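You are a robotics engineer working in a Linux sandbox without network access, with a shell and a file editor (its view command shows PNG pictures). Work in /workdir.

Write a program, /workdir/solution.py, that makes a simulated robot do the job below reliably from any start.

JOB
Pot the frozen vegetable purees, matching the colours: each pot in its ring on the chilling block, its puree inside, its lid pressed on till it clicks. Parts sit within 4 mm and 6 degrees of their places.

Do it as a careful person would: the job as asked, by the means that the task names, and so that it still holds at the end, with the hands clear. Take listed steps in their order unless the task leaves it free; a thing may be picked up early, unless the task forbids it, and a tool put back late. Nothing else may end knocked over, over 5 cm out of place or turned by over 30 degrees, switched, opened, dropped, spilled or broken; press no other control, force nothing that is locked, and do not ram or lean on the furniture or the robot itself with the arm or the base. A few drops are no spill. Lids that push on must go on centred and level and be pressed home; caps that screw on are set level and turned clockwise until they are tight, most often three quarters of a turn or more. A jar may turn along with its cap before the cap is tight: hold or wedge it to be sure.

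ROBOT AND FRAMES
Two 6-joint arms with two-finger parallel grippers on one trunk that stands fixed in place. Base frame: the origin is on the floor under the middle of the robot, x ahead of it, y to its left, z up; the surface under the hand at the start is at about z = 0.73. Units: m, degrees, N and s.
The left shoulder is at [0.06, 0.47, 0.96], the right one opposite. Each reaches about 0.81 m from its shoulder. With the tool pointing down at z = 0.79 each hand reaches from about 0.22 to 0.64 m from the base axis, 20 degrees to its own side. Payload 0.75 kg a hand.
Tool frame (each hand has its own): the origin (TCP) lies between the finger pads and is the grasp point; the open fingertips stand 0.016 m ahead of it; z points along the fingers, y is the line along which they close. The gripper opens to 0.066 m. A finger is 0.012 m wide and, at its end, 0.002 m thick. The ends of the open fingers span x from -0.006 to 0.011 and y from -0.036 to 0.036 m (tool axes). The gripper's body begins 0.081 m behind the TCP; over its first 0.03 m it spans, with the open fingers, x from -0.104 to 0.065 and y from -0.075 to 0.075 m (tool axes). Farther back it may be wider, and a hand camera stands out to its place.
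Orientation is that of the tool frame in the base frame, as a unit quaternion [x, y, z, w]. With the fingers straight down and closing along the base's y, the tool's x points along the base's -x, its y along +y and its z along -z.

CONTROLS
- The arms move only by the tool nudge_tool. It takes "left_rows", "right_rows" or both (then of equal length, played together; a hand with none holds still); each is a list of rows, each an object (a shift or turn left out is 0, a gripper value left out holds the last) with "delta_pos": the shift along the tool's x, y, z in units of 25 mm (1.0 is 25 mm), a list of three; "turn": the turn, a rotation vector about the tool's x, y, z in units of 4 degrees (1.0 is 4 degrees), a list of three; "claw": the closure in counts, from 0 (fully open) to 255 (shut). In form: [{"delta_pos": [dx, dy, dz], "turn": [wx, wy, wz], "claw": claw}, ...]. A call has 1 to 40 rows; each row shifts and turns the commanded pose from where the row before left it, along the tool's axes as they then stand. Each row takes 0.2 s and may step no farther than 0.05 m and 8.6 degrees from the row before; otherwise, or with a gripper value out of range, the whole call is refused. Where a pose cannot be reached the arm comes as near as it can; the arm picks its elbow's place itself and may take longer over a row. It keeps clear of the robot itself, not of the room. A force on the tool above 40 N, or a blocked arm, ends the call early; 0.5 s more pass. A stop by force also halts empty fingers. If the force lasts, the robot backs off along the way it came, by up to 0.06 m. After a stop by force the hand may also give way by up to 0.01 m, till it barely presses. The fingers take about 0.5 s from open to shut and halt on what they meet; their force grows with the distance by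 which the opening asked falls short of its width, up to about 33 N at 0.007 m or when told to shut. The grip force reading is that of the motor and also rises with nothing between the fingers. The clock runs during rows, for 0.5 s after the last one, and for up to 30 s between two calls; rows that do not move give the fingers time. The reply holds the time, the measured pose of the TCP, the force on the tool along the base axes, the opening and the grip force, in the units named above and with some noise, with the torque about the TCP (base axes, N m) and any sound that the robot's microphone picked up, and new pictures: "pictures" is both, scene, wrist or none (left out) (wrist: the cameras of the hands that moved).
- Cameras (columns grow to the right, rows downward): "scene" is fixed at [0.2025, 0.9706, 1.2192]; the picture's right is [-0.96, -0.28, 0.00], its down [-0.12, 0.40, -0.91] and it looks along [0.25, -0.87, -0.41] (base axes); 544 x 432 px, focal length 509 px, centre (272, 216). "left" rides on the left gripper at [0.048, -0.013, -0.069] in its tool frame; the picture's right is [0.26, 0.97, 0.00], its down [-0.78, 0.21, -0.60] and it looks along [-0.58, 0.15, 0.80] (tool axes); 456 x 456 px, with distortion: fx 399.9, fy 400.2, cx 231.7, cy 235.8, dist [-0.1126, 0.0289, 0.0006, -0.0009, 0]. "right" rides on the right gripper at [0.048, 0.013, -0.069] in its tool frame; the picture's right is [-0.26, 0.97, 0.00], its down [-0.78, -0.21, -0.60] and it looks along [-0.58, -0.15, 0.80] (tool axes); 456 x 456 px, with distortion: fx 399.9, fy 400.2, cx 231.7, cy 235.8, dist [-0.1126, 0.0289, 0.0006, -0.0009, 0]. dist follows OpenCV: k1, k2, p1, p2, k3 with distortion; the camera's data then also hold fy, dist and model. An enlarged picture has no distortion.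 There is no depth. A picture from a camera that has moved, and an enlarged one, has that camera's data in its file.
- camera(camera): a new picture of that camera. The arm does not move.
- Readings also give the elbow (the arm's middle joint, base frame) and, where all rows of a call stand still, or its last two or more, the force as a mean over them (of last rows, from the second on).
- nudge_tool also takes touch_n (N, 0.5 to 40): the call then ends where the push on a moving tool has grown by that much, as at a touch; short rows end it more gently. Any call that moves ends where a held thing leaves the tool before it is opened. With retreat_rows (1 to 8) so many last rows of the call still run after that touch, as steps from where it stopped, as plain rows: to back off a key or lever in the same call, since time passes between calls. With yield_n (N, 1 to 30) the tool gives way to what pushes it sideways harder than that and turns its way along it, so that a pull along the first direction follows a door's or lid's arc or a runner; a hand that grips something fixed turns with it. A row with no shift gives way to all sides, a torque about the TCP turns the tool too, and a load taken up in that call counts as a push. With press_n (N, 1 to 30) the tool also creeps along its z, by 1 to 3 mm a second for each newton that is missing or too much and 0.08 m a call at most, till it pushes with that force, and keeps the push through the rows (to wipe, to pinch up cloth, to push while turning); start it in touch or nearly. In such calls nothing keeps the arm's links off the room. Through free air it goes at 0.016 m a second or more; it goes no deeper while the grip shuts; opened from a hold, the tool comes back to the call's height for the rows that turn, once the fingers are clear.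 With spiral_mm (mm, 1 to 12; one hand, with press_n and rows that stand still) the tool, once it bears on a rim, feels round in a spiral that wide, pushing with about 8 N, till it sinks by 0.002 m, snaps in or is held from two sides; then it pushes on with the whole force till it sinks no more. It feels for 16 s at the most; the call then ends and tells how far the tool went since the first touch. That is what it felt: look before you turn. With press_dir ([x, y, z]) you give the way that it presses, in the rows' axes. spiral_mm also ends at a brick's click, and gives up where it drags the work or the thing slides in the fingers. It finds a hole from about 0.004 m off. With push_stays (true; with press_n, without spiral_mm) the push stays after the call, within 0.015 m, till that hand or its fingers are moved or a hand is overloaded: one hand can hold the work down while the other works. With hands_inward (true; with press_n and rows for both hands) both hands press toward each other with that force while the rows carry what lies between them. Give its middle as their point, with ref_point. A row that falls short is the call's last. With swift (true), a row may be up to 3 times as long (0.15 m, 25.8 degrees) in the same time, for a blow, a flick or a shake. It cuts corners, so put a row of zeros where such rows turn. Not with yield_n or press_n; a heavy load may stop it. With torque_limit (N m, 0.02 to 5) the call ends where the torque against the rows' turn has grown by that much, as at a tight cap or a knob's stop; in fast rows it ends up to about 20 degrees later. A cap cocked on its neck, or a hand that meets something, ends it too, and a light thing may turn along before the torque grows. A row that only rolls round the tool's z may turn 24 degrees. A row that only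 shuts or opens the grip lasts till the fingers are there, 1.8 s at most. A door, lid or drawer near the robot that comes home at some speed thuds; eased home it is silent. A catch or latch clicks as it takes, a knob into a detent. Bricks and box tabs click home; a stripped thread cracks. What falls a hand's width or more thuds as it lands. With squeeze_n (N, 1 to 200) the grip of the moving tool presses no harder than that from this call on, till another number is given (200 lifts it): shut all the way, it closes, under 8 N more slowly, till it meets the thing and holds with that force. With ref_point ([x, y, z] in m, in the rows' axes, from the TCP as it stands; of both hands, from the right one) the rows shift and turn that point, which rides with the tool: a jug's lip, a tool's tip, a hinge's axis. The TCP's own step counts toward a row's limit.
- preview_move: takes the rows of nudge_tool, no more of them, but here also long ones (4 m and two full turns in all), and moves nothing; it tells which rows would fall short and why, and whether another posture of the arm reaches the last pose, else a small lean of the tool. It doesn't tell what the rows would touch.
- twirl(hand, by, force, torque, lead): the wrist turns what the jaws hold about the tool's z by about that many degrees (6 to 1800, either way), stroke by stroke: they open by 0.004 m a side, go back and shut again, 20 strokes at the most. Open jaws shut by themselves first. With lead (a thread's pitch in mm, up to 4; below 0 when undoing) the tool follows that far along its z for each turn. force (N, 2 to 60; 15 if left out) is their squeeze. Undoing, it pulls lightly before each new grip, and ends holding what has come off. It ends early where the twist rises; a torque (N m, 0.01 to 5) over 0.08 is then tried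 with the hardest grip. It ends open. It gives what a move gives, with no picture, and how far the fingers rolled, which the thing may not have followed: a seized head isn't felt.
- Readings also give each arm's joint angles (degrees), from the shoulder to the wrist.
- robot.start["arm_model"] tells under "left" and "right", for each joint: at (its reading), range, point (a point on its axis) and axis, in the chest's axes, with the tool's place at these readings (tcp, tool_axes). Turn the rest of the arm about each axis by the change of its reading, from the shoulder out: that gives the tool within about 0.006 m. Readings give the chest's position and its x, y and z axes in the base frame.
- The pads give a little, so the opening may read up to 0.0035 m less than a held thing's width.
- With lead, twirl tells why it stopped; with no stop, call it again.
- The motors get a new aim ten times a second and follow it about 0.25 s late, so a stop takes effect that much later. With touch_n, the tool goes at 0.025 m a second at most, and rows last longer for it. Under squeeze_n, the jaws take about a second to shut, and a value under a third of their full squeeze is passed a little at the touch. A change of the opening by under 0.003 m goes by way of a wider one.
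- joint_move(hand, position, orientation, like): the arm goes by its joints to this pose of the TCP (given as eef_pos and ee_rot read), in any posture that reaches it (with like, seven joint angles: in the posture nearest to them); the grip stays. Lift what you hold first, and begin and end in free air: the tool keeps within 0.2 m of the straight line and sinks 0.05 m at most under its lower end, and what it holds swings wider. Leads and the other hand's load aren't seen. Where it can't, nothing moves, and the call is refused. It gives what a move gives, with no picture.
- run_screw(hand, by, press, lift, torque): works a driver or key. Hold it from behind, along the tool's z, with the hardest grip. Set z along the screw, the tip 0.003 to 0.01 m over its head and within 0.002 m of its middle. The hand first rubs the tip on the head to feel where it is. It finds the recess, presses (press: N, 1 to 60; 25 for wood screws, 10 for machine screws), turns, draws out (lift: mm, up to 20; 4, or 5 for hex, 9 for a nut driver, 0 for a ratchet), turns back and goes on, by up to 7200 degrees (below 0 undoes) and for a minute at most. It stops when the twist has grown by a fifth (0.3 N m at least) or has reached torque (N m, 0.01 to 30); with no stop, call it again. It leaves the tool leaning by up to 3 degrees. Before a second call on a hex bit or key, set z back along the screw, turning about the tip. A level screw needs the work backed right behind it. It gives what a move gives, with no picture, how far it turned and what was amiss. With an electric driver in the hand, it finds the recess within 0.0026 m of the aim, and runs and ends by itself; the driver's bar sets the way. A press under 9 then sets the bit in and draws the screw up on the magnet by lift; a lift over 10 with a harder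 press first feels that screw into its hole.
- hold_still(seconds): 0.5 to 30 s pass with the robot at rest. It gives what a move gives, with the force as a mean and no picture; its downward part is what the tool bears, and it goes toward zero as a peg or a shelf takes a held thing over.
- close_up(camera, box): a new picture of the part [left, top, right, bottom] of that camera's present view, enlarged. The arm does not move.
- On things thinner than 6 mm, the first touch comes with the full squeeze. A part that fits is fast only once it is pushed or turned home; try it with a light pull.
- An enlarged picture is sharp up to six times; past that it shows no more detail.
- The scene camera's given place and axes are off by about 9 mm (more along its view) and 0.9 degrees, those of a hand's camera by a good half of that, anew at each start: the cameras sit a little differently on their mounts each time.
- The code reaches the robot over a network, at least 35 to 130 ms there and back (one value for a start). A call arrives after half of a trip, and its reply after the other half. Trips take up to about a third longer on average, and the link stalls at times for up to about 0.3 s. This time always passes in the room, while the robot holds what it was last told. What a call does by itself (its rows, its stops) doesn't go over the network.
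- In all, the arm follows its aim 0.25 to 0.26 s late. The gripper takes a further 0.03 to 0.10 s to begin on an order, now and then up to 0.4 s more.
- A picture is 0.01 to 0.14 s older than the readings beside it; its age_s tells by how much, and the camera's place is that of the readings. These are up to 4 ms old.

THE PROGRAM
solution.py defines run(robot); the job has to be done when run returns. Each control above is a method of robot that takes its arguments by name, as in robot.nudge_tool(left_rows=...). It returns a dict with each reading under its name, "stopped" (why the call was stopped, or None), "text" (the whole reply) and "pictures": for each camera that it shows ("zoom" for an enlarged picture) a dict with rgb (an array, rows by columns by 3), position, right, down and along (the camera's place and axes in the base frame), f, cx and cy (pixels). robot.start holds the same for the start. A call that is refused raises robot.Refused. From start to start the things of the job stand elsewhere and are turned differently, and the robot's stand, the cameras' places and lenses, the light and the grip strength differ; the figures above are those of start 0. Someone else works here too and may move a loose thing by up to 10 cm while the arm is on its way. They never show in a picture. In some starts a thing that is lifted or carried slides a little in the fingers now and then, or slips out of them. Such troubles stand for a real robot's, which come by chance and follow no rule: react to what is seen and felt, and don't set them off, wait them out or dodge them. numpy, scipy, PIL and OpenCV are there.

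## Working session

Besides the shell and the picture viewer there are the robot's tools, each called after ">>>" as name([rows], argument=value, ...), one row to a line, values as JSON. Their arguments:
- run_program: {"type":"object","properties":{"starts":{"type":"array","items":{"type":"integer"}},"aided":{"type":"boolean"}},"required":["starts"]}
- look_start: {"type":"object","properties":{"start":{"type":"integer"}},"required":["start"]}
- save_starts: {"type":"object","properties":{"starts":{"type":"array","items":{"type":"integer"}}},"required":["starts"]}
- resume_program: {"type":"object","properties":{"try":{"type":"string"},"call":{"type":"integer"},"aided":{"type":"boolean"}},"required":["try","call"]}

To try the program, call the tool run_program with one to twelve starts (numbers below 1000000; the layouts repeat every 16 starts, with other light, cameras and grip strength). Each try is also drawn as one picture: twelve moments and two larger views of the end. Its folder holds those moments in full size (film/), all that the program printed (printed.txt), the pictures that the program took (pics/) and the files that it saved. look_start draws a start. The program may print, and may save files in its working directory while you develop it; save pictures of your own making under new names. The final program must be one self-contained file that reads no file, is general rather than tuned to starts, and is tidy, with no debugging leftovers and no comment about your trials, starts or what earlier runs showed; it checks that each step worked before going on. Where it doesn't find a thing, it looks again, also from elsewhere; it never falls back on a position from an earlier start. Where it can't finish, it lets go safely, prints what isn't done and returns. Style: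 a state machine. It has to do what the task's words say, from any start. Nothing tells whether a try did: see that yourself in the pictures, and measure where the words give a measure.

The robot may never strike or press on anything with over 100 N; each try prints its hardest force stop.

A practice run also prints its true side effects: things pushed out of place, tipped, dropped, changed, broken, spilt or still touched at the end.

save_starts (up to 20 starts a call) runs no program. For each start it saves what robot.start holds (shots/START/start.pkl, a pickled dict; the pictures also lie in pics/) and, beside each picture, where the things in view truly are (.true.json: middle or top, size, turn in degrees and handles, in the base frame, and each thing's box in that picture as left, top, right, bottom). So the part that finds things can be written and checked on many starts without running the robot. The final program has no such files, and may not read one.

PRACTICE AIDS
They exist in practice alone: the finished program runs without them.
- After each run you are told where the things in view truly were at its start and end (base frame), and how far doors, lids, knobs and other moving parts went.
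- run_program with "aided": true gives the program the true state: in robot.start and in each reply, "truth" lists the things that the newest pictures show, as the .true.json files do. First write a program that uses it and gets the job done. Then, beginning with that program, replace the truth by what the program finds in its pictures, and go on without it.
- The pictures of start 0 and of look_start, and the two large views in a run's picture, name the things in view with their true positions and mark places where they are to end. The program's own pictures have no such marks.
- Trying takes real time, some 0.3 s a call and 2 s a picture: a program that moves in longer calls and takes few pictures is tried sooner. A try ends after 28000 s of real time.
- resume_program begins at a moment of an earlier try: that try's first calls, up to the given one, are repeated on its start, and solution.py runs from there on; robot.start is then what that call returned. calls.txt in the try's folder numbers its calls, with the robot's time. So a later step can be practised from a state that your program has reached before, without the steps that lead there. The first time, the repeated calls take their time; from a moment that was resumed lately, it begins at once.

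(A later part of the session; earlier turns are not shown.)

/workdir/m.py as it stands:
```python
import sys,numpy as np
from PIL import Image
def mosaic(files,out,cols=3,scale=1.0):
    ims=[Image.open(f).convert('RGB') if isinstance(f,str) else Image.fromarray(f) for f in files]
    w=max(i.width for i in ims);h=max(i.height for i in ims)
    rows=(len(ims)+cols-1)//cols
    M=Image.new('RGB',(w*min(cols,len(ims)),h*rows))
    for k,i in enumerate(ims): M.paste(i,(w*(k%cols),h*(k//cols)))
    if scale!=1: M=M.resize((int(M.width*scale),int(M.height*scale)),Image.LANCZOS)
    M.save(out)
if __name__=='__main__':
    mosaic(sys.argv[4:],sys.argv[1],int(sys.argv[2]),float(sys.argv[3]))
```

>>> run_program(starts=[88,89,90,91,92,93,94,95,96,97,98,99])

```text
start 88: the program ran to its end; ended at 1210 s after 652 calls; force stops 0; side effects: none; picture: runs/033_start88/film.png
truly, at the start (base frame, m): chilling block middle [0.448, -0.003, 0.74], turned 99.0 degrees; orange freezer pot middle [0.376, 0.389, 0.758], turned 96.0 degrees; frozen carrot puree middle [0.647, -0.374, 0.754], turned -7.0 degrees; green freezer pot middle [0.693, 0.361, 0.756], turned 158.0 degrees; frozen pea puree middle [0.45, -0.332, 0.754], turned 21.0 degrees; red freezer pot middle [0.421, 0.507, 0.752], turned -140.0 degrees; frozen tomato puree middle [0.319, 0.224, 0.745], turned -73.0 degrees; yellow freezer pot middle [0.775, 0.436, 0.752], turned -67.0 degrees; frozen pumpkin puree middle [0.601, 0.519, 0.745], turned 92.0 degrees; white freezer pot middle [0.523, 0.509, 0.752], turned -9.0 degrees; frozen potato puree middle [0.29, -0.154, 0.745], turned -156.0 degrees; purple freezer pot middle [0.518, 0.41, 0.761], turned 109.0 degrees; frozen beetroot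 puree middle [0.61, 0.287, 0.754], turned 29.0 degrees; orange pot lid middle [0.547, -0.354, 0.747], turned 81.0 degrees; green pot lid middle [0.612, -0.024, 0.738], turned 58.0 degrees; red pot lid middle [0.612, 0.111, 0.738], turned -107.0 degrees
truly, at the end (base frame, m): chilling block middle [0.449, -0.003, 0.74], turned 99.0 degrees; orange freezer pot middle [0.419, -0.09, 0.758], turned 141.0 degrees; green freezer pot middle [0.407, -0.009, 0.758], turned 65.0 degrees; red freezer pot middle [0.395, 0.071, 0.758], turned 169.0 degrees; yellow freezer pot middle [0.502, -0.078, 0.758], turned 157.0 degrees; white freezer pot middle [0.49, 0.003, 0.758], turned -54.0 degrees; frozen potato puree middle [0.493, 0.004, 0.755], turned 166.0 degrees; purple freezer pot middle [0.478, 0.084, 0.758], turned 82.0 degrees; orange pot lid middle [0.419, -0.09, 0.776], turned 103.0 degrees; green pot lid middle [0.407, -0.009, 0.776], turned 95.0 degrees; red pot lid middle [0.395, 0.071, 0.776], turned 168.0 degrees; yellow pot lid middle [0.502, -0.078, 0.776], turned 122.0 degrees; white pot lid middle [0.49, 0.003, 0.776], turned -80.0 degrees; purple pot lid middle [0.478, 0.084, 0.776], turned 137.0 degrees; beech board middle [0.53, 0.305, 0.734], turned -90.0 degrees; beech board middle [0.53, -0.305, 0.734], turned -90.0 degrees
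[652] !!! All six pots are filled and their lids have clicked. | real 1181 s, cpu 122 s, calls 652

start 89: the program ran to its end; ended at 1785 s after 999 calls; force stops 0; side effects: none; picture: runs/033_start89/film.png
truly, at the start (base frame, m): chilling block middle [0.571, 0.007, 0.74], turned -89.0 degrees; orange freezer pot middle [0.393, 0.146, 0.757], turned 164.0 degrees; frozen carrot puree middle [0.463, -0.422, 0.754], turned -100.0 degrees; green freezer pot middle [0.512, 0.491, 0.752], turned -86.0 degrees; frozen pea puree middle [0.546, -0.228, 0.754], turned 153.0 degrees; red freezer pot middle [0.441, 0.308, 0.761], turned -31.0 degrees; frozen tomato puree middle [0.442, 0.415, 0.754], turned 75.0 degrees; yellow freezer pot middle [0.61, 0.294, 0.761], turned -149.0 degrees; frozen pumpkin puree middle [0.71, 0.27, 0.745], turned -129.0 degrees; white freezer pot middle [0.531, 0.266, 0.761], turned -173.0 degrees; frozen potato puree middle [0.332, -0.179, 0.745], turned 70.0 degrees; purple freezer pot middle [0.306, 0.19, 0.752], turned 3.0 degrees; frozen beetroot puree middle [0.373, 0.027, 0.745], turned -116.0 degrees; orange pot lid middle [0.67, -0.492, 0.738], turned 167.0 degrees; green pot lid middle [0.281, -0.3, 0.738], turned -82.0 degrees; red pot lid middle [0.432, -0.312, 0.747], turned -180.0 degrees
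truly, at the end (base frame, m): chilling block middle [0.571, 0.007, 0.74], turned -89.0 degrees; orange freezer pot middle [0.613, 0.089, 0.758], turned -167.0 degrees; green freezer pot middle [0.614, 0.007, 0.758], turned -69.0 degrees; red freezer pot middle [0.614, -0.074, 0.758], turned -116.0 degrees; yellow freezer pot middle [0.528, 0.089, 0.758], turned -167.0 degrees; white freezer pot middle [0.53, 0.007, 0.758], turned 173.0 degrees; frozen potato puree middle [0.531, 0.007, 0.755], turned 37.0 degrees; purple freezer pot middle [0.53, -0.076, 0.758], turned -14.0 degrees; orange pot lid middle [0.613, 0.089, 0.776], turned -115.0 degrees; green pot lid middle [0.614, 0.007, 0.776], turned -130.0 degrees; red pot lid middle [0.615, -0.074, 0.777], turned 143.0 degrees; yellow pot lid middle [0.528, 0.089, 0.776], turned 104.0 degrees; white pot lid middle [0.53, 0.007, 0.776], turned 50.0 degrees; purple pot lid middle [0.53, -0.076, 0.776], turned -74.0 degrees; beech board middle [0.53, 0.305, 0.734], turned -90.0 degrees; beech board middle [0.53, -0.305, 0.734], turned -90.0 degrees
[999] !!! All six pots are filled and their lids have clicked. | real 1597 s, cpu 178 s, calls 999

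start 90: the program ran to its end; ended at 1422 s after 808 calls; force stops 0; side effects: none; picture: runs/033_start90/film.png
truly, at the start (base frame, m): chilling block middle [0.53, 0.0, 0.74], turned -90.0 degrees; orange freezer pot middle [0.485, 0.312, 0.761], turned 3.0 degrees; frozen carrot puree middle [0.458, -0.463, 0.75], turned 31.0 degrees; green freezer pot middle [0.386, 0.489, 0.752], turned 166.0 degrees; frozen pea puree middle [0.772, -0.402, 0.745], turned -60.0 degrees; red freezer pot middle [0.536, 0.508, 0.752], turned -57.0 degrees; frozen tomato puree middle [0.628, 0.387, 0.754], turned -142.0 degrees; yellow freezer pot middle [0.375, 0.302, 0.758], turned 64.0 degrees; frozen pumpkin puree middle [0.315, 0.15, 0.745], turned 58.0 degrees; white freezer pot middle [0.748, 0.4, 0.752], turned -87.0 degrees; frozen potato puree middle [0.36, -0.042, 0.745], turned 109.0 degrees; purple freezer pot middle [0.66, 0.305, 0.761], turned 105.0 degrees; frozen beetroot puree middle [0.479, 0.401, 0.754], turned 62.0 degrees; orange pot lid middle [0.523, -0.175, 0.747], turned -170.0 degrees; green pot lid middle [0.336, -0.3, 0.738], turned 149.0 degrees; red pot lid middle [0.342, 0.071, 0.738], turned -157.0 degrees
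truly, at the end (base frame, m): chilling block middle [0.53, 0.0, 0.74], turned -90.0 degrees; orange freezer pot middle [0.573, 0.081, 0.758], turned 3.0 degrees; green freezer pot middle [0.572, 0.0, 0.758], turned 172.0 degrees; red freezer pot middle [0.572, -0.082, 0.758], turned 163.0 degrees; yellow freezer pot middle [0.488, 0.082, 0.758], turned 107.0 degrees; frozen pumpkin puree middle [0.491, 0.083, 0.755], turned 74.0 degrees; white freezer pot middle [0.488, 0.0, 0.758], turned -127.0 degrees; frozen potato puree middle [0.489, 0.001, 0.755], turned 123.0 degrees; purple freezer pot middle [0.488, -0.082, 0.758], turned 90.0 degrees; orange pot lid middle [0.573, 0.081, 0.776], turned -120.0 degrees; green pot lid middle [0.572, 0.0, 0.776], turned 110.0 degrees; red pot lid middle [0.572, -0.082, 0.776], turned 174.0 degrees; yellow pot lid middle [0.488, 0.082, 0.776], turned -35.0 degrees; white pot lid middle [0.488, 0.0, 0.776], turned -148.0 degrees; purple pot lid middle [0.488, -0.082, 0.776], turned -21.0 degrees; beech board middle [0.53, 0.305, 0.734], turned -90.0 degrees
[808] !!! All six pots are filled and their lids have clicked. | real 1337 s, cpu 147 s, calls 808

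start 91: the program ran to its end; ended at 1121 s after 692 calls; force stops 0; side effects: none; picture: runs/033_start91/film.png
truly, at the start (base frame, m): chilling block middle [0.382, 0.018, 0.74], turned -1.0 degrees; orange freezer pot middle [0.369, 0.184, 0.757], turned 38.0 degrees; frozen carrot puree middle [0.362, -0.125, 0.745], turned 0.0 degrees; green freezer pot middle [0.424, 0.466, 0.757], turned -5.0 degrees; frozen pea puree middle [0.331, -0.3, 0.745], turned -94.0 degrees; red freezer pot middle [0.559, 0.436, 0.761], turned -98.0 degrees; frozen tomato puree middle [0.474, 0.3, 0.754], turned 145.0 degrees; yellow freezer pot middle [0.616, 0.014, 0.752], turned 164.0 degrees; frozen pumpkin puree middle [0.561, 0.101, 0.745], turned -107.0 degrees; white freezer pot middle [0.715, 0.521, 0.752], turned 6.0 degrees; purple freezer pot middle [0.6, 0.353, 0.761], turned -92.0 degrees; frozen beetroot puree middle [0.317, 0.4, 0.745], turned 95.0 degrees; orange pot lid middle [0.612, -0.244, 0.747], turned 69.0 degrees; green pot lid middle [0.305, -0.377, 0.738], turned 65.0 degrees; red pot lid middle [0.48, -0.177, 0.747], turned 117.0 degrees; yellow pot lid middle [0.729, -0.377, 0.738], turned -89.0 degrees
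truly, at the end (base frame, m): chilling block middle [0.382, 0.018, 0.74], turned -1.0 degrees; orange freezer pot middle [0.301, 0.063, 0.758], turned 13.0 degrees; frozen carrot puree middle [0.301, 0.063, 0.755], turned 20.0 degrees; green freezer pot middle [0.383, 0.06, 0.758], turned -38.0 degrees; frozen pea puree middle [0.383, 0.059, 0.755], turned -79.0 degrees; red freezer pot middle [0.465, 0.059, 0.758], turned -140.0 degrees; frozen tomato puree middle [0.465, 0.062, 0.755], turned 130.0 degrees; yellow freezer pot middle [0.299, -0.022, 0.758], turned 117.0 degrees; frozen pumpkin puree middle [0.3, -0.02, 0.755], turned -151.0 degrees; white freezer pot middle [0.381, -0.023, 0.758], turned -56.0 degrees; frozen potato puree middle [0.382, -0.025, 0.755], turned 104.0 degrees; purple freezer pot middle [0.463, -0.025, 0.758], turned -135.0 degrees; orange pot lid middle [0.301, 0.063, 0.776], turned 105.0 degrees; green pot lid middle [0.383, 0.06, 0.776], turned 53.0 degrees; red pot lid middle [0.465, 0.059, 0.776], turned 118.0 degrees; yellow pot lid middle [0.299, -0.022, 0.776], turned 40.0 degrees
[692] !!! All six pots are filled and their lids have clicked. | real 1161 s, cpu 121 s, calls 692

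start 92: the program ran to its end; ended at 1415 s after 812 calls; force stops 0; side effects: none; picture: runs/033_start92/film.png
truly, at the start (base frame, m): chilling block middle [0.546, 0.018, 0.74], turned -94.0 degrees; orange freezer pot middle [0.391, 0.215, 0.761], turned -19.0 degrees; frozen carrot puree middle [0.462, -0.338, 0.754], turned 96.0 degrees; green freezer pot middle [0.632, 0.301, 0.761], turned 7.0 degrees; frozen pea puree middle [0.432, -0.178, 0.754], turned 7.0 degrees; red freezer pot middle [0.403, 0.029, 0.752], turned 119.0 degrees; frozen tomato puree middle [0.325, 0.068, 0.745], turned -57.0 degrees; yellow freezer pot middle [0.526, 0.325, 0.761], turned 170.0 degrees; frozen pumpkin puree middle [0.444, 0.316, 0.754], turned 60.0 degrees; white freezer pot middle [0.422, 0.511, 0.752], turned 85.0 degrees; frozen potato puree middle [0.594, -0.393, 0.754], turned 90.0 degrees; purple freezer pot middle [0.75, 0.44, 0.752], turned -36.0 degrees; frozen beetroot puree middle [0.314, 0.47, 0.745], turned -114.0 degrees; orange pot lid middle [0.728, -0.291, 0.738], turned 96.0 degrees; green pot lid middle [0.488, -0.463, 0.743], turned -157.0 degrees; red pot lid middle [0.528, -0.175, 0.747], turned -107.0 degrees
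truly, at the end (base frame, m): chilling block middle [0.546, 0.018, 0.74], turned -94.0 degrees; orange freezer pot middle [0.593, 0.096, 0.758], turned 7.0 degrees; green freezer pot middle [0.587, 0.015, 0.758], turned 9.0 degrees; red freezer pot middle [0.582, -0.067, 0.758], turned 100.0 degrees; yellow freezer pot middle [0.51, 0.102, 0.758], turned 159.0 degrees; white freezer pot middle [0.504, 0.021, 0.758], turned 47.0 degrees; purple freezer pot middle [0.499, -0.061, 0.758], turned -90.0 degrees; orange pot lid middle [0.593, 0.096, 0.776], turned -166.0 degrees; green pot lid middle [0.587, 0.015, 0.776], turned -15.0 degrees; red pot lid middle [0.582, -0.067, 0.776], turned -100.0 degrees; yellow pot lid middle [0.51, 0.102, 0.776], turned 121.0 degrees; white pot lid middle [0.504, 0.021, 0.776], turned -9.0 degrees; purple pot lid middle [0.499, -0.061, 0.776], turned -19.0 degrees; beech board middle [0.53, 0.305, 0.734], turned -90.0 degrees; beech board middle [0.53, -0.305, 0.734], turned -90.0 degrees
[812] !!! All six pots are filled and their lids have clicked. | real 1355 s, cpu 138 s, calls 812

start 93: the program ran to its end; ended at 1182 s after 698 calls; force stops 0; side effects: none; picture: runs/033_start93/film.png
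truly, at the start (base frame, m): chilling block middle [0.46, -0.024, 0.74], turned 11.0 degrees; orange freezer pot middle [0.355, 0.235, 0.752], turned 132.0 degrees; frozen carrot puree middle [0.495, -0.537, 0.745], turned 2.0 degrees; green freezer pot middle [0.524, 0.147, 0.757], turned 122.0 degrees; frozen pea puree middle [0.647, -0.386, 0.754], turned 2.0 degrees; red freezer pot middle [0.386, 0.318, 0.761], turned -94.0 degrees; frozen tomato puree middle [0.617, 0.172, 0.754], turned -157.0 degrees; yellow freezer pot middle [0.688, 0.34, 0.757], turned 172.0 degrees; frozen pumpkin puree middle [0.537, 0.458, 0.75], turned 97.0 degrees; white freezer pot middle [0.539, 0.277, 0.761], turned -101.0 degrees; frozen potato puree middle [0.536, -0.21, 0.754], turned 105.0 degrees; purple freezer pot middle [0.382, 0.145, 0.757], turned 14.0 degrees; frozen beetroot puree middle [0.393, 0.439, 0.754], turned -10.0 degrees; orange pot lid middle [0.603, -0.528, 0.738], turned 171.0 degrees; green pot lid middle [0.54, -0.296, 0.747], turned 157.0 degrees; red pot lid middle [0.29, -0.196, 0.738], turned 163.0 degrees
truly, at the end (base frame, m): chilling block middle [0.461, -0.024, 0.74], turned 11.0 degrees; orange freezer pot middle [0.372, 0.001, 0.758], turned 97.0 degrees; frozen carrot puree middle [0.369, 0.001, 0.755], turned 78.0 degrees; green freezer pot middle [0.452, 0.018, 0.758], turned 126.0 degrees; frozen pea puree middle [0.453, 0.016, 0.755], turned 44.0 degrees; red freezer pot middle [0.533, 0.033, 0.758], turned -81.0 degrees; yellow freezer pot middle [0.388, -0.081, 0.758], turned 118.0 degrees; frozen pumpkin puree middle [0.389, -0.082, 0.755], turned 2.0 degrees; white freezer pot middle [0.468, -0.065, 0.758], turned -113.0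 degrees; frozen potato puree middle [0.47, -0.066, 0.755], turned 121.0 degrees; purple freezer pot middle [0.55, -0.049, 0.758], turned 0.0 degrees; orange pot lid middle [0.372, 0.001, 0.776], turned -127.0 degrees; green pot lid middle [0.452, 0.018, 0.776], turned -179.0 degrees; red pot lid middle [0.533, 0.033, 0.776], turned 109.0 degrees; yellow pot lid middle [0.388, -0.081, 0.776], turned 131.0 degrees; white pot lid middle [0.468, -0.065, 0.776], turned -60.0 degrees
[698] !!! All six pots are filled and their lids have clicked. | real 1184 s, cpu 122 s, calls 698

start 94: the program ran to its end; ended at 1293 s after 740 calls; force stops 0; side effects: none; picture: runs/033_start94/film.png
truly, at the start (base frame, m): chilling block middle [0.535, 0.005, 0.74], turned -92.0 degrees; orange freezer pot middle [0.452, 0.284, 0.761], turned -135.0 degrees; frozen carrot puree middle [0.407, -0.471, 0.745], turned 44.0 degrees; green freezer pot middle [0.604, 0.508, 0.752], turned -123.0 degrees; frozen pea puree middle [0.504, -0.405, 0.754], turned 101.0 degrees; red freezer pot middle [0.371, 0.192, 0.757], turned -83.0 degrees; frozen tomato puree middle [0.53, 0.185, 0.754], turned 83.0 degrees; yellow freezer pot middle [0.277, 0.284, 0.752], turned 93.0 degrees; frozen pumpkin puree middle [0.683, 0.299, 0.75], turned 12.0 degrees; white freezer pot middle [0.514, 0.459, 0.758], turned 75.0 degrees; frozen potato puree middle [0.551, -0.575, 0.745], turned -10.0 degrees; purple freezer pot middle [0.777, 0.346, 0.752], turned -107.0 degrees; frozen beetroot puree middle [0.394, 0.05, 0.745], turned -74.0 degrees; orange pot lid middle [0.56, -0.281, 0.747], turned -70.0 degrees; green pot lid middle [0.361, -0.319, 0.738], turned 89.0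 degrees; red pot lid middle [0.299, -0.153, 0.738], turned -146.0 degrees
truly, at the end (base frame, m): chilling block middle [0.535, 0.005, 0.74], turned -92.0 degrees; orange freezer pot middle [0.579, 0.085, 0.758], turned -130.0 degrees; green freezer pot middle [0.577, 0.003, 0.758], turned -108.0 degrees; yellow freezer pot middle [0.496, 0.088, 0.758], turned 130.0 degrees; frozen pumpkin puree middle [0.498, 0.088, 0.755], turned -78.0 degrees; white freezer pot middle [0.492, 0.006, 0.758], turned 11.0 degrees; frozen potato puree middle [0.494, 0.005, 0.755], turned 82.0 degrees; purple freezer pot middle [0.491, -0.076, 0.758], turned -126.0 degrees; frozen beetroot puree middle [0.492, -0.073, 0.755], turned -93.0 degrees; orange pot lid middle [0.579, 0.085, 0.776], turned -12.0 degrees; green pot lid middle [0.577, 0.003, 0.776], turned -14.0 degrees; red pot lid middle [0.574, -0.078, 0.776], turned -173.0 degrees; yellow pot lid middle [0.496, 0.088, 0.776], turned 91.0 degrees; white pot lid middle [0.492, 0.006, 0.776], turned -11.0 degrees; purple pot lid middle [0.491, -0.076, 0.776], turned 108.0 degrees; beech board middle [0.53, -0.305, 0.734], turned -90.0 degrees
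[740] !!! All six pots are filled and their lids have clicked. | real 1181 s, cpu 132 s, calls 740

start 95: the program ran to its end; ended at 1179 s after 705 calls; force stops 0; side effects: none; picture: runs/033_start95/film.png
truly, at the start (base frame, m): chilling block middle [0.393, -0.019, 0.74], turned 176.0 degrees; orange freezer pot middle [0.377, 0.436, 0.758], turned 99.0 degrees; frozen carrot puree middle [0.348, -0.182, 0.75], turned -124.0 degrees; green freezer pot middle [0.561, 0.423, 0.761], turned -162.0 degrees; frozen pea puree middle [0.336, -0.347, 0.745], turned -155.0 degrees; red freezer pot middle [0.705, 0.481, 0.752], turned -163.0 degrees; frozen tomato puree middle [0.767, 0.407, 0.745], turned 59.0 degrees; yellow freezer pot middle [0.46, 0.425, 0.761], turned 4.0 degrees; frozen pumpkin puree middle [0.45, 0.148, 0.75], turned 127.0 degrees; white freezer pot middle [0.36, 0.204, 0.752], turned -160.0 degrees; frozen potato puree middle [0.7, -0.412, 0.745], turned -168.0 degrees; purple freezer pot middle [0.737, 0.308, 0.752], turned -20.0 degrees; frozen beetroot puree middle [0.527, 0.349, 0.754], turned -78.0 degrees; orange pot lid middle [0.317, -0.258, 0.738], turned -79.0 degrees; green pot lid middle [0.444, -0.379, 0.747], turned 90.0 degrees; red pot lid middle [0.773, -0.378, 0.738], turned 178.0 degrees
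truly, at the end (base frame, m): chilling block middle [0.393, -0.019, 0.74], turned 176.0 degrees; orange freezer pot middle [0.471, -0.067, 0.758], turned -120.0 degrees; frozen carrot puree middle [0.47, -0.065, 0.755], turned 173.0 degrees; green freezer pot middle [0.39, -0.061, 0.758], turned 165.0 degrees; frozen pea puree middle [0.391, -0.06, 0.755], turned -140.0 degrees; red freezer pot middle [0.308, -0.054, 0.758], turned 133.0 degrees; yellow freezer pot middle [0.477, 0.017, 0.758], turned -14.0 degrees; frozen pumpkin puree middle [0.478, 0.016, 0.755], turned 128.0 degrees; white freezer pot middle [0.397, 0.023, 0.758], turned -180.0 degrees; frozen potato puree middle [0.398, 0.024, 0.755], turned -122.0 degrees; purple freezer pot middle [0.314, 0.029, 0.758], turned -170.0 degrees; orange pot lid middle [0.471, -0.067, 0.776], turned -85.0 degrees; green pot lid middle [0.39, -0.061, 0.776], turned 128.0 degrees; red pot lid middle [0.308, -0.054, 0.776], turned -51.0 degrees; yellow pot lid middle [0.477, 0.017, 0.776], turned -92.0 degrees; white pot lid middle [0.397, 0.023, 0.776], turned 39.0 degrees
[705] !!! All six pots are filled and their lids have clicked. | real 1232 s, cpu 126 s, calls 705

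start 96: the program ran to its end; ended at 1415 s after 829 calls; force stops 0; side effects: none; picture: runs/033_start96/film.png
truly, at the start (base frame, m): chilling block middle [0.53, 0.0, 0.74], turned -90.0 degrees; orange freezer pot middle [0.632, 0.284, 0.761], turned 42.0 degrees; frozen carrot puree middle [0.4, 0.077, 0.745], turned 176.0 degrees; green freezer pot middle [0.754, 0.276, 0.752], turned 87.0 degrees; frozen pea puree middle [0.595, -0.341, 0.754], turned 99.0 degrees; red freezer pot middle [0.599, 0.197, 0.761], turned -46.0 degrees; frozen tomato puree middle [0.418, 0.227, 0.754], turned 103.0 degrees; yellow freezer pot middle [0.565, 0.383, 0.761], turned -5.0 degrees; frozen pumpkin puree middle [0.493, 0.484, 0.745], turned -127.0 degrees; white freezer pot middle [0.682, 0.457, 0.757], turned -99.0 degrees; frozen potato puree middle [0.503, -0.422, 0.754], turned 104.0 degrees; purple freezer pot middle [0.374, 0.324, 0.757], turned 33.0 degrees; frozen beetroot puree middle [0.323, 0.006, 0.745], turned -178.0 degrees; orange pot lid middle [0.669, -0.468, 0.742], turned 18.0 degrees; green pot lid middle [0.398, -0.15, 0.743], turned 175.0 degrees; red pot lid middle [0.537, -0.179, 0.747], turned -24.0 degrees
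truly, at the end (base frame, m): chilling block middle [0.53, 0.0, 0.74], turned -90.0 degrees; orange freezer pot middle [0.572, 0.082, 0.758], turned 24.0 degrees; green freezer pot middle [0.573, 0.0, 0.758], turned 56.0 degrees; red freezer pot middle [0.572, -0.083, 0.758], turned -96.0 degrees; yellow freezer pot middle [0.488, 0.082, 0.758], turned -38.0 degrees; frozen pumpkin puree middle [0.488, 0.082, 0.755], turned -164.0 degrees; white freezer pot middle [0.488, 0.001, 0.758], turned -155.0 degrees; frozen potato puree middle [0.489, 0.001, 0.755], turned 130.0 degrees; purple freezer pot middle [0.489, -0.082, 0.758], turned 79.0 degrees; orange pot lid middle [0.572, 0.082, 0.776], turned 40.0 degrees; green pot lid middle [0.573, 0.0, 0.776], turned 127.0 degrees; red pot lid middle [0.572, -0.083, 0.776], turned -30.0 degrees; yellow pot lid middle [0.488, 0.082, 0.776], turned -32.0 degrees; white pot lid middle [0.488, 0.001, 0.776], turned -134.0 degrees; purple pot lid middle [0.489, -0.082, 0.776], turned -115.0 degrees; beech board middle [0.53, 0.305, 0.734], turned -90.0 degrees
[829] !!! All six pots are filled and their lids have clicked. | real 1398 s, cpu 159 s, calls 829

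start 97: the program ran to its end; ended at 1306 s after 749 calls; force stops 0; side effects: none; picture: runs/033_start97/film.png
truly, at the start (base frame, m): chilling block middle [0.53, 0.0, 0.74], turned -90.0 degrees; orange freezer pot middle [0.515, 0.498, 0.752], turned 25.0 degrees; frozen carrot puree middle [0.376, 0.006, 0.745], turned -96.0 degrees; green freezer pot middle [0.761, 0.351, 0.752], turned 53.0 degrees; frozen pea puree middle [0.374, -0.254, 0.75], turned -127.0 degrees; red freezer pot middle [0.539, 0.169, 0.761], turned -91.0 degrees; frozen tomato puree middle [0.369, 0.079, 0.745], turned -176.0 degrees; yellow freezer pot middle [0.649, 0.514, 0.752], turned 42.0 degrees; frozen pumpkin puree middle [0.621, 0.299, 0.754], turned -36.0 degrees; white freezer pot middle [0.53, 0.335, 0.761], turned -13.0 degrees; frozen potato puree middle [0.446, -0.35, 0.754], turned 52.0 degrees; purple freezer pot middle [0.438, 0.313, 0.761], turned -109.0 degrees; frozen beetroot puree middle [0.724, 0.258, 0.745], turned -23.0 degrees; orange pot lid middle [0.527, -0.429, 0.747], turned -25.0 degrees; green pot lid middle [0.718, -0.527, 0.738], turned 48.0 degrees; red pot lid middle [0.695, -0.278, 0.743], turned -8.0 degrees
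truly, at the end (base frame, m): chilling block middle [0.53, 0.0, 0.74], turned -90.0 degrees; orange freezer pot middle [0.573, 0.082, 0.758], turned 7.0 degrees; green freezer pot middle [0.572, 0.0, 0.758], turned 20.0 degrees; red freezer pot middle [0.573, -0.082, 0.758], turned 128.0 degrees; yellow freezer pot middle [0.488, 0.082, 0.758], turned -9.0 degrees; frozen pumpkin puree middle [0.49, 0.082, 0.755], turned -67.0 degrees; white freezer pot middle [0.488, 0.0, 0.758], turned -41.0 degrees; frozen potato puree middle [0.49, 0.001, 0.755], turned 62.0 degrees; purple freezer pot middle [0.488, -0.082, 0.758], turned -104.0 degrees; orange pot lid middle [0.573, 0.082, 0.776], turned 65.0 degrees; green pot lid middle [0.572, 0.0, 0.776], turned 91.0 degrees; red pot lid middle [0.573, -0.082, 0.776], turned -13.0 degrees; yellow pot lid middle [0.489, 0.082, 0.777], turned -117.0 degrees; white pot lid middle [0.488, 0.0, 0.776], turned 165.0 degrees; purple pot lid middle [0.488, -0.082, 0.776], turned -106.0 degrees; beech board middle [0.53, 0.305, 0.734], turned -90.0 degrees
[749] !!! All six pots are filled and their lids have clicked. | real 1281 s, cpu 137 s, calls 749

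start 98: the program ran to its end; ended at 1858 s after 918 calls; force stops 0; side effects: none; picture: runs/033_start98/film.png
truly, at the start (base frame, m): chilling block middle [0.554, 0.015, 0.74], turned -88.0 degrees; orange freezer pot middle [0.246, 0.306, 0.752], turned -13.0 degrees; frozen carrot puree middle [0.402, 0.035, 0.745], turned 12.0 degrees; green freezer pot middle [0.624, 0.52, 0.752], turned -95.0 degrees; frozen pea puree middle [0.338, -0.462, 0.745], turned 58.0 degrees; red freezer pot middle [0.514, 0.274, 0.761], turned 104.0 degrees; frozen tomato puree middle [0.637, 0.239, 0.754], turned 87.0 degrees; yellow freezer pot middle [0.639, 0.314, 0.761], turned 79.0 degrees; frozen pumpkin puree middle [0.519, 0.483, 0.745], turned 123.0 degrees; white freezer pot middle [0.748, 0.347, 0.752], turned -129.0 degrees; frozen potato puree middle [0.334, 0.021, 0.745], turned 21.0 degrees; purple freezer pot middle [0.368, 0.214, 0.756], turned -124.0 degrees; frozen beetroot puree middle [0.434, 0.414, 0.754], turned 97.0 degrees; orange pot lid middle [0.632, -0.557, 0.738], turned 91.0 degrees; green pot lid middle [0.399, -0.152, 0.743], turned 44.0 degrees; red pot lid middle [0.653, -0.405, 0.747], turned -114.0 degrees
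truly, at the end (base frame, m): chilling block middle [0.555, 0.015, 0.74], turned -88.0 degrees; orange freezer pot middle [0.594, 0.098, 0.758], turned 99.0 degrees; frozen carrot puree middle [0.594, 0.098, 0.755], turned 25.0 degrees; green freezer pot middle [0.406, -0.548, 0.752], turned 145.0 degrees; frozen pea puree middle [0.404, -0.549, 0.749], turned -106.0 degrees; red freezer pot middle [0.599, -0.066, 0.758], turned 45.0 degrees; yellow freezer pot middle [0.511, 0.095, 0.758], turned 61.0 degrees; white freezer pot middle [0.512, 0.014, 0.758], turned -161.0 degrees; purple freezer pot middle [0.515, -0.069, 0.758], turned -58.0 degrees; orange pot lid middle [0.594, 0.098, 0.776], turned 180.0 degrees; green pot lid middle [0.399, -0.152, 0.743], turned 44.0 degrees; red pot lid middle [0.599, -0.066, 0.777], turned -48.0 degrees; yellow pot lid middle [0.511, 0.095, 0.776], turned 96.0 degrees; white pot lid middle [0.513, 0.014, 0.777], turned -41.0 degrees; purple pot lid middle [0.515, -0.069, 0.776], turned -40.0 degrees; beech board middle [0.53, 0.305, 0.734], turned -90.0 degrees
[918] !!! Not done: green puree, green lid | real 1763 s, cpu 309 s, calls 918

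start 99: the program ran to its end; ended at 1349 s after 825 calls; force stops 0; side effects: none; picture: runs/033_start99/film.png
truly, at the start (base frame, m): chilling block middle [0.524, 0.006, 0.74], turned -81.0 degrees; orange freezer pot middle [0.547, 0.463, 0.757], turned 108.0 degrees; frozen carrot puree middle [0.367, -0.166, 0.745], turned -80.0 degrees; green freezer pot middle [0.339, 0.248, 0.752], turned 126.0 degrees; frozen pea puree middle [0.458, -0.511, 0.745], turned 18.0 degrees; red freezer pot middle [0.298, 0.029, 0.752], turned -12.0 degrees; frozen tomato puree middle [0.561, 0.208, 0.754], turned 115.0 degrees; yellow freezer pot middle [0.738, 0.304, 0.752], turned -150.0 degrees; frozen pumpkin puree middle [0.375, 0.404, 0.75], turned -3.0 degrees; white freezer pot middle [0.78, 0.427, 0.752], turned 108.0 degrees; frozen potato puree middle [0.374, -0.047, 0.745], turned -56.0 degrees; purple freezer pot middle [0.489, 0.237, 0.761], turned -66.0 degrees; frozen beetroot puree middle [0.325, 0.121, 0.745], turned 138.0 degrees; orange pot lid middle [0.643, -0.515, 0.738], turned 45.0 degrees; green pot lid middle [0.613, -0.389, 0.747], turned -163.0 degrees; red pot lid middle [0.332, -0.282, 0.738], turned -112.0 degrees
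truly, at the end (base frame, m): chilling block middle [0.524, 0.006, 0.74], turned -81.0 degrees; orange freezer pot middle [0.554, 0.093, 0.758], turned 59.0 degrees; green freezer pot middle [0.566, 0.013, 0.758], turned -157.0 degrees; red freezer pot middle [0.579, -0.069, 0.758], turned -54.0 degrees; yellow freezer pot middle [0.47, 0.081, 0.758], turned 151.0 degrees; frozen pumpkin puree middle [0.471, 0.081, 0.755], turned 54.0 degrees; white freezer pot middle [0.483, 0.0, 0.758], turned 90.0 degrees; frozen potato puree middle [0.483, 0.002, 0.755], turned -51.0 degrees; purple freezer pot middle [0.495, -0.082, 0.758], turned -83.0 degrees; orange pot lid middle [0.554, 0.093, 0.776], turned 133.0 degrees; green pot lid middle [0.566, 0.013, 0.776], turned -147.0 degrees; red pot lid middle [0.579, -0.069, 0.776], turned -165.0 degrees; yellow pot lid middle [0.47, 0.081, 0.776], turned 85.0 degrees; white pot lid middle [0.483, 0.0, 0.776], turned -124.0 degrees; purple pot lid middle [0.495, -0.082, 0.776], turned -149.0 degrees; beech board middle [0.53, -0.305, 0.734], turned -90.0 degrees
[825] !!! All six pots are filled and their lids have clicked. | real 1341 s, cpu 142 s, calls 825
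```

```bash
cd /workdir; grep -c '!!!' runs/033_*/notes.txt; grep '!!!' runs/033_start98/notes.txt; grep -n -E 'plan|examined|turn|survey' runs/033_start98/notes.txt | cut -c1-220 | head -60
```

```text
runs/033_start88/notes.txt:1
runs/033_start89/notes.txt:4
runs/033_start90/notes.txt:2
runs/033_start91/notes.txt:1
runs/033_start92/notes.txt:1
runs/033_start93/notes.txt:1
runs/033_start94/notes.txt:2
runs/033_start95/notes.txt:1
runs/033_start96/notes.txt:5
runs/033_start97/notes.txt:2
runs/033_start98/notes.txt:11
runs/033_start99/notes.txt:2
[145] !!! purple pot, approach: it has fallen over
[286] !!! green puree, verify: it does not sit in its place
[291] !!! green puree, search: the block is not where it was
[354] !!! green puree, search: it is nowhere to be seen
[411] !!! green puree, grasp: the fingers did not close on it
[424] !!! green puree, grasp: the fingers did not close on it
[434] !!! green puree, grasp: the fingers did not close on it
[446] !!! orange puree, grasp: stopped in row 8 (left hand): the held thing left the tool; the commanded pose is now the measured one
[687] !!! purple lid, grasp: it does not show under the hand
[750] !!! white lid, verify: it does not sit in its place
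[918] !!! Not done: green puree, green lid
9:[43] survey [ 0.6  0.  -1.5] 18
10:[47] plan red pot [0.512 0.279 0.762] [1.6 0.9 1.9] tilt 0.00 left 0.04 lean 26.00 -154.91 [0.33  0.12  0.752]
20:[67] plan red pot [0.328 0.117 0.752] [-1.6 -3.  -0.2] tilt 0.00 right 0.21 lean 30.00 81.43 True
36:[97] plan green pot [0.619 0.525 0.753] [0.1 1.2 3.7] tilt 0.00 left 0.60 lean 38.00 -36.40 True
52:[120] plan orange pot [0.245 0.306 0.754] [ 1.4 -0.8 -1.7] tilt 0.00 left 0.36 lean 30.00 -173.47 True
69:[143] examined purple pot [0.367 0.217 0.759] [-0.25  -0.008  0.968]
72:[150] examined purple pot [0.366 0.216 0.759] [-0.245  0.     0.969]
73:[152] plan purple pot [0.367 0.216 0.757] [ 0.6  0.3 -1.7] tilt 12.69 left 0.98 lean 38.00 -141.54 True
90:[176] plan white pot [0.746 0.352 0.753] [ 1.1 -0.9 -0.4] tilt 0.00 left 0.86 lean 34.00 -21.75 True
106:[196] plan yellow pot [0.637 0.319 0.762] [-0.2 -0.2 -1.5] tilt 0.00 left 0.01 lean 26.00 -30.68 True
122:[218] plan red puree [0.636 0.244 0.754] [-0.098  0.625 -0.225] tilt 0.00 left 0.02 lean 26.00 -73.46 [0.33  0.12  0.745]
132:[238] plan red puree [0.33  0.121 0.744] [-0.4  1.2 -1.5] tilt 0.00 right 0.26 lean 30.00 81.48 True
148:[261] plan green puree [ 0.342 -0.459  0.744] [-0.  -0.4 -2.7] tilt 0.00 right 2.78 lean 42.00 144.16 True
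170:[404] examined green puree [ 0.407 -0.548  0.747] [0. 0. 1.]
171:[406] plan green puree [ 0.41  -0.548  0.738] [ 3.5  0.1 -9. ] tilt 0.00 right 3.03 lean 42.00 -54.51 True
176:[415] plan green puree [ 0.408 -0.55   0.736] [-2.1 -2.5 -1.5] tilt 0.00 right 3.08 lean 42.00 -94.99 True
181:[428] plan green puree [ 0.406 -0.55   0.737] [-2.5 -0.   0.7] tilt 0.00 right 3.10 lean 42.00 -125.08 True
186:[440] plan orange puree [0.4   0.038 0.741] [-1.8  2.  -3.8] tilt 0.00 left 0.18 lean 26.00 -113.77 True
192:[453] examined orange puree [0.416 0.03  0.747] [0. 0. 1.]
193:[455] plan orange puree [0.416 0.028 0.742] [-0.5 -2.7 -5.5] tilt 0.00 left 0.23 lean 26.00 -73.21 True
211:[477] plan purple puree [0.431 0.415 0.749] [ 0.7 -1.9 -0.3] tilt 0.00 left 1.05 lean 38.00 -70.46 True
227:[499] plan white puree [0.335 0.023 0.746] [-0.027 -0.719  0.214] tilt 0.00 left 0.03 lean 26.00 -100.42 True
243:[522] plan yellow puree [0.516 0.486 0.743] [ 0.1 -2.4  8.6] tilt 0.00 left 0.01 lean 26.00 -50.04 True
259:[546] plan red lid [ 0.656 -0.4    0.745] [-0.1  0.3 -1.8] tilt 6.84 right 6.62 lean 26.00 -45.33 True
316:[628] plan orange lid [ 0.636 -0.553  0.738] [-0.9  0.1  3.5] tilt 0.00 right 3.13 lean 14.00 -70.21 [0.39  0.    0.738]
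326:[649] plan orange lid [ 0.391 -0.001  0.736] [ 0.6 -0.8 -1.9] tilt 0.00 left 1.69 lean 22.00 -70.93 True
346:[685] plan purple lid [ 0.494 -0.207  0.748] [-0.2 -1.2  0.3] tilt 0.00 right 1.50 lean 18.00 47.24 True
348:[691] plan purple lid [ 0.561 -0.209  0.746] [66.7 -2.1 -2.4] tilt 0.00 right 1.50 lean 18.00 49.55 True
369:[726] plan white lid [ 0.3   -0.211  0.741] [ 0.4 -0.7  2.7] tilt 0.00 right 1.75 lean 22.00 109.13 True
386:[756] plan white lid [0.512 0.016 0.784] [ 0.5 -1.   3. ] tilt 14.05 left 0.05 lean 26.00 -77.10 True
438:[827] plan yellow lid [ 0.675 -0.261  0.749] [-0.4 -1.3  3.1] tilt 20.56 right 3.16 lean 38.00 30.79 True
```

```bash
cd /workdir; for r in runs/033_*; do [ $r != runs/033_start98 ] && echo "== $r" && grep -E '!!!|examined|\] turn' $r/notes.txt | cut -c1-170; done
```

```text
== runs/033_start88
[652] !!! All six pots are filled and their lids have clicked.
== runs/033_start89
[343] examined white puree [ 0.335 -0.179  0.746] [0. 0. 1.]
[567] !!! green lid, centre: the hand would not line up
[594] !!! green lid, centre: the hand would not line up
[621] !!! green lid, centre: the hand would not line up
[999] !!! All six pots are filled and their lids have clicked.
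== runs/033_start90
[141] examined purple pot [0.662 0.31  0.762] [0. 0. 1.]
[501] !!! green lid, centre: it does not show under the hand
[808] !!! All six pots are filled and their lids have clicked.
== runs/033_start91
[692] !!! All six pots are filled and their lids have clicked.
== runs/033_start92
[812] !!! All six pots are filled and their lids have clicked.
== runs/033_start93
[698] !!! All six pots are filled and their lids have clicked.
== runs/033_start94
[66] !!! red pot, insert: it does not go down all the way
[740] !!! All six pots are filled and their lids have clicked.
== runs/033_start95
[94] examined orange pot [0.374 0.437 0.758] [-0.294  0.006  0.956]
[705] !!! All six pots are filled and their lids have clicked.
== runs/033_start96
[139] !!! purple pot, approach: it has fallen over
[144] examined purple pot [0.371 0.328 0.76 ] [-0.273  0.003  0.962]
[146] !!! purple pot, approach: it has fallen over
[151] examined purple pot [0.371 0.327 0.759] [-0.272  0.003  0.962]
[153] !!! purple pot, approach: it has fallen over
[158] examined purple pot [0.366 0.328 0.752] [-0.161  0.034  0.986]
[160] !!! purple pot, approach: it has fallen over
[165] examined purple pot [0.37  0.327 0.76 ] [-0.318  0.038  0.947]
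[829] !!! All six pots are filled and their lids have clicked.
== runs/033_start97
[460] !!! green lid, centre: it does not show under the hand
[749] !!! All six pots are filled and their lids have clicked.
== runs/033_start99
[127] !!! purple pot, grasp: it does not show under the hand
[825] !!! All six pots are filled and their lids have clicked.
```

```bash
cd /workdir; sed -n 146,172p runs/033_start98/notes.txt | cut -c1-200; sed -n 262,296p runs/033_start98/calls.txt | cut -c1-200; cat dev/pics.py; ls runs/033_start98/pics | sed -n 1,5p; cat dev/r_path.py
```

```text
[259]   pot [-0.185 -0.08  -0.413] 0.93
[259]   disc [1.0, 0.54]
[261] plan green puree [ 0.342 -0.459  0.744] [-0.  -0.4 -2.7] tilt 0.00 right 2.78 lean 42.00 144.16 True
[263]   hover [-2.   0.2 -6.3] 0.86
[265]   steps 2
[266]   down [2.9 0.1 1.9] [-11.   40.3 105.8  17.6  74.8  16.4]
[269]   hold [ 5.3  0.  -6.3] 0.44 1.00
[271]   hold [-0.134 -0.027 -0.443] 0.57 1.00
[271]   block 0.16 1.00 0.41 [ 0.006 -0.274  0.232]
[273]   hold [ 0.096  0.14  -0.109] 0.09 1.00
[273]   block 0.15 0.98 0.66 [-0.013 -0.179 -0.224]
[276]   steps 3
[276] lined [ 0.2 -0.6  1.2] [ 39.   63.7  42.1  17.2  35.4 156.5]
[280] lower [-3.1  0.5 -4.4] [-9.2, -8.2, 2.1]
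[280] lower [-3.1  0.5 -8.4] [-9.2, -8.2, 2.1]
[284]   block 0.23 0.70 0.14 [-0.02   0.026 -0.212]
[286]   block 0.23 0.68 0.19 [-0.009 -0.044  0.237]
[286] !!! green puree, verify: it does not sit in its place
[291]   block 0.20 0.59 6.20 [-0.6 -0.2 -1.3]
[291] !!! green puree, search: the block is not where it was
[295]   block 0.20 0.63 0.31 [-0.227  0.033  0.285]
[354] !!! green puree, search: it is nowhere to be seen
[358]   block 0.25 0.99 0.92 [-0.461  0.276  0.124]
[404]   lead [ 0.  0. 33.] [-0. -0. -1.] 0.76
[404] examined green puree [ 0.407 -0.548  0.747] [0. 0. 1.]
[406] plan green puree [ 0.41  -0.548  0.738] [ 3.5  0.1 -9. ] tilt 0.00 right 3.03 lean 42.00 -54.51 True
[408]   hover [-3.4  1.4  3.3] 1.00
262 519.3 s nudge_tool
263 519.4 s camera
264 521.3 s nudge_tool
265 522.4 s nudge_tool
266 524.0 s nudge_tool
267 525.6 s nudge_tool
268 528.1 s nudge_tool
269 528.2 s camera
270 534.4 s nudge_tool
271 534.5 s camera
272 536.0 s nudge_tool
273 536.1 s camera
274 537.2 s nudge_tool
275 538.5 s nudge_tool
276 539.5 s nudge_tool
277 540.5 s nudge_tool
278 541.6 s nudge_tool
279 542.6 s nudge_tool
280 543.6 s nudge_tool
281 549.5 s nudge_tool
282 551.3 s nudge_tool
283 553.0 s nudge_tool
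284 553.1 s camera
285 554.8 s nudge_tool
286 554.9 s camera
287 556.5 s nudge_tool
288 557.4 s joint_move
289 566.2 s nudge_tool
290 573.0 s nudge_tool
291 573.2 s camera
292 574.4 s nudge_tool
293 575.3 s joint_move
294 576.8 s nudge_tool
295 576.9 s camera
296 579.0 s nudge_tool
"""pics.py RUN i j k ... -> v/a.png"""
from replay import *
from m import mosaic
import cv2
ims=[];log=None
for a in sys.argv[1:]:
    if '_' in a: log=load_log(f'/workdir/runs/{a}/log.pkl');run=a;continue
    i=int(a)
    while log[i][0]!='camera': i-=1
    im=np.ascontiguousarray(list(log[i][2]['pictures'].values())[0]['rgb']).copy()
    for c,w in(((0,0,0),3),((255,255,255),1)): cv2.putText(im,'%s %d'%(run,i),(4,16),0,.5,c,w)
    ims.append(im)
mosaic(ims,'/workdir/v/a.png',4,1)
000_left.json
000_left.png
000_right.json
000_right.png
000_scene.json
"""r_path.py RUN name : true place of a part whenever it changes"""
from replay import *
log=load_log(f'/workdir/runs/{sys.argv[1]}/log.pkl');last=None
for i,(n,k,r) in enumerate(log):
    t={t['name']:t for t in (r.get('truth',[]) if isinstance(r,dict) else [])}.get(tname(sys.argv[2]))
    if t and n=='camera' and (key:=(t['centre'],t['tilt'],t['yaw']))!=last: print(i,*key);last=key
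```

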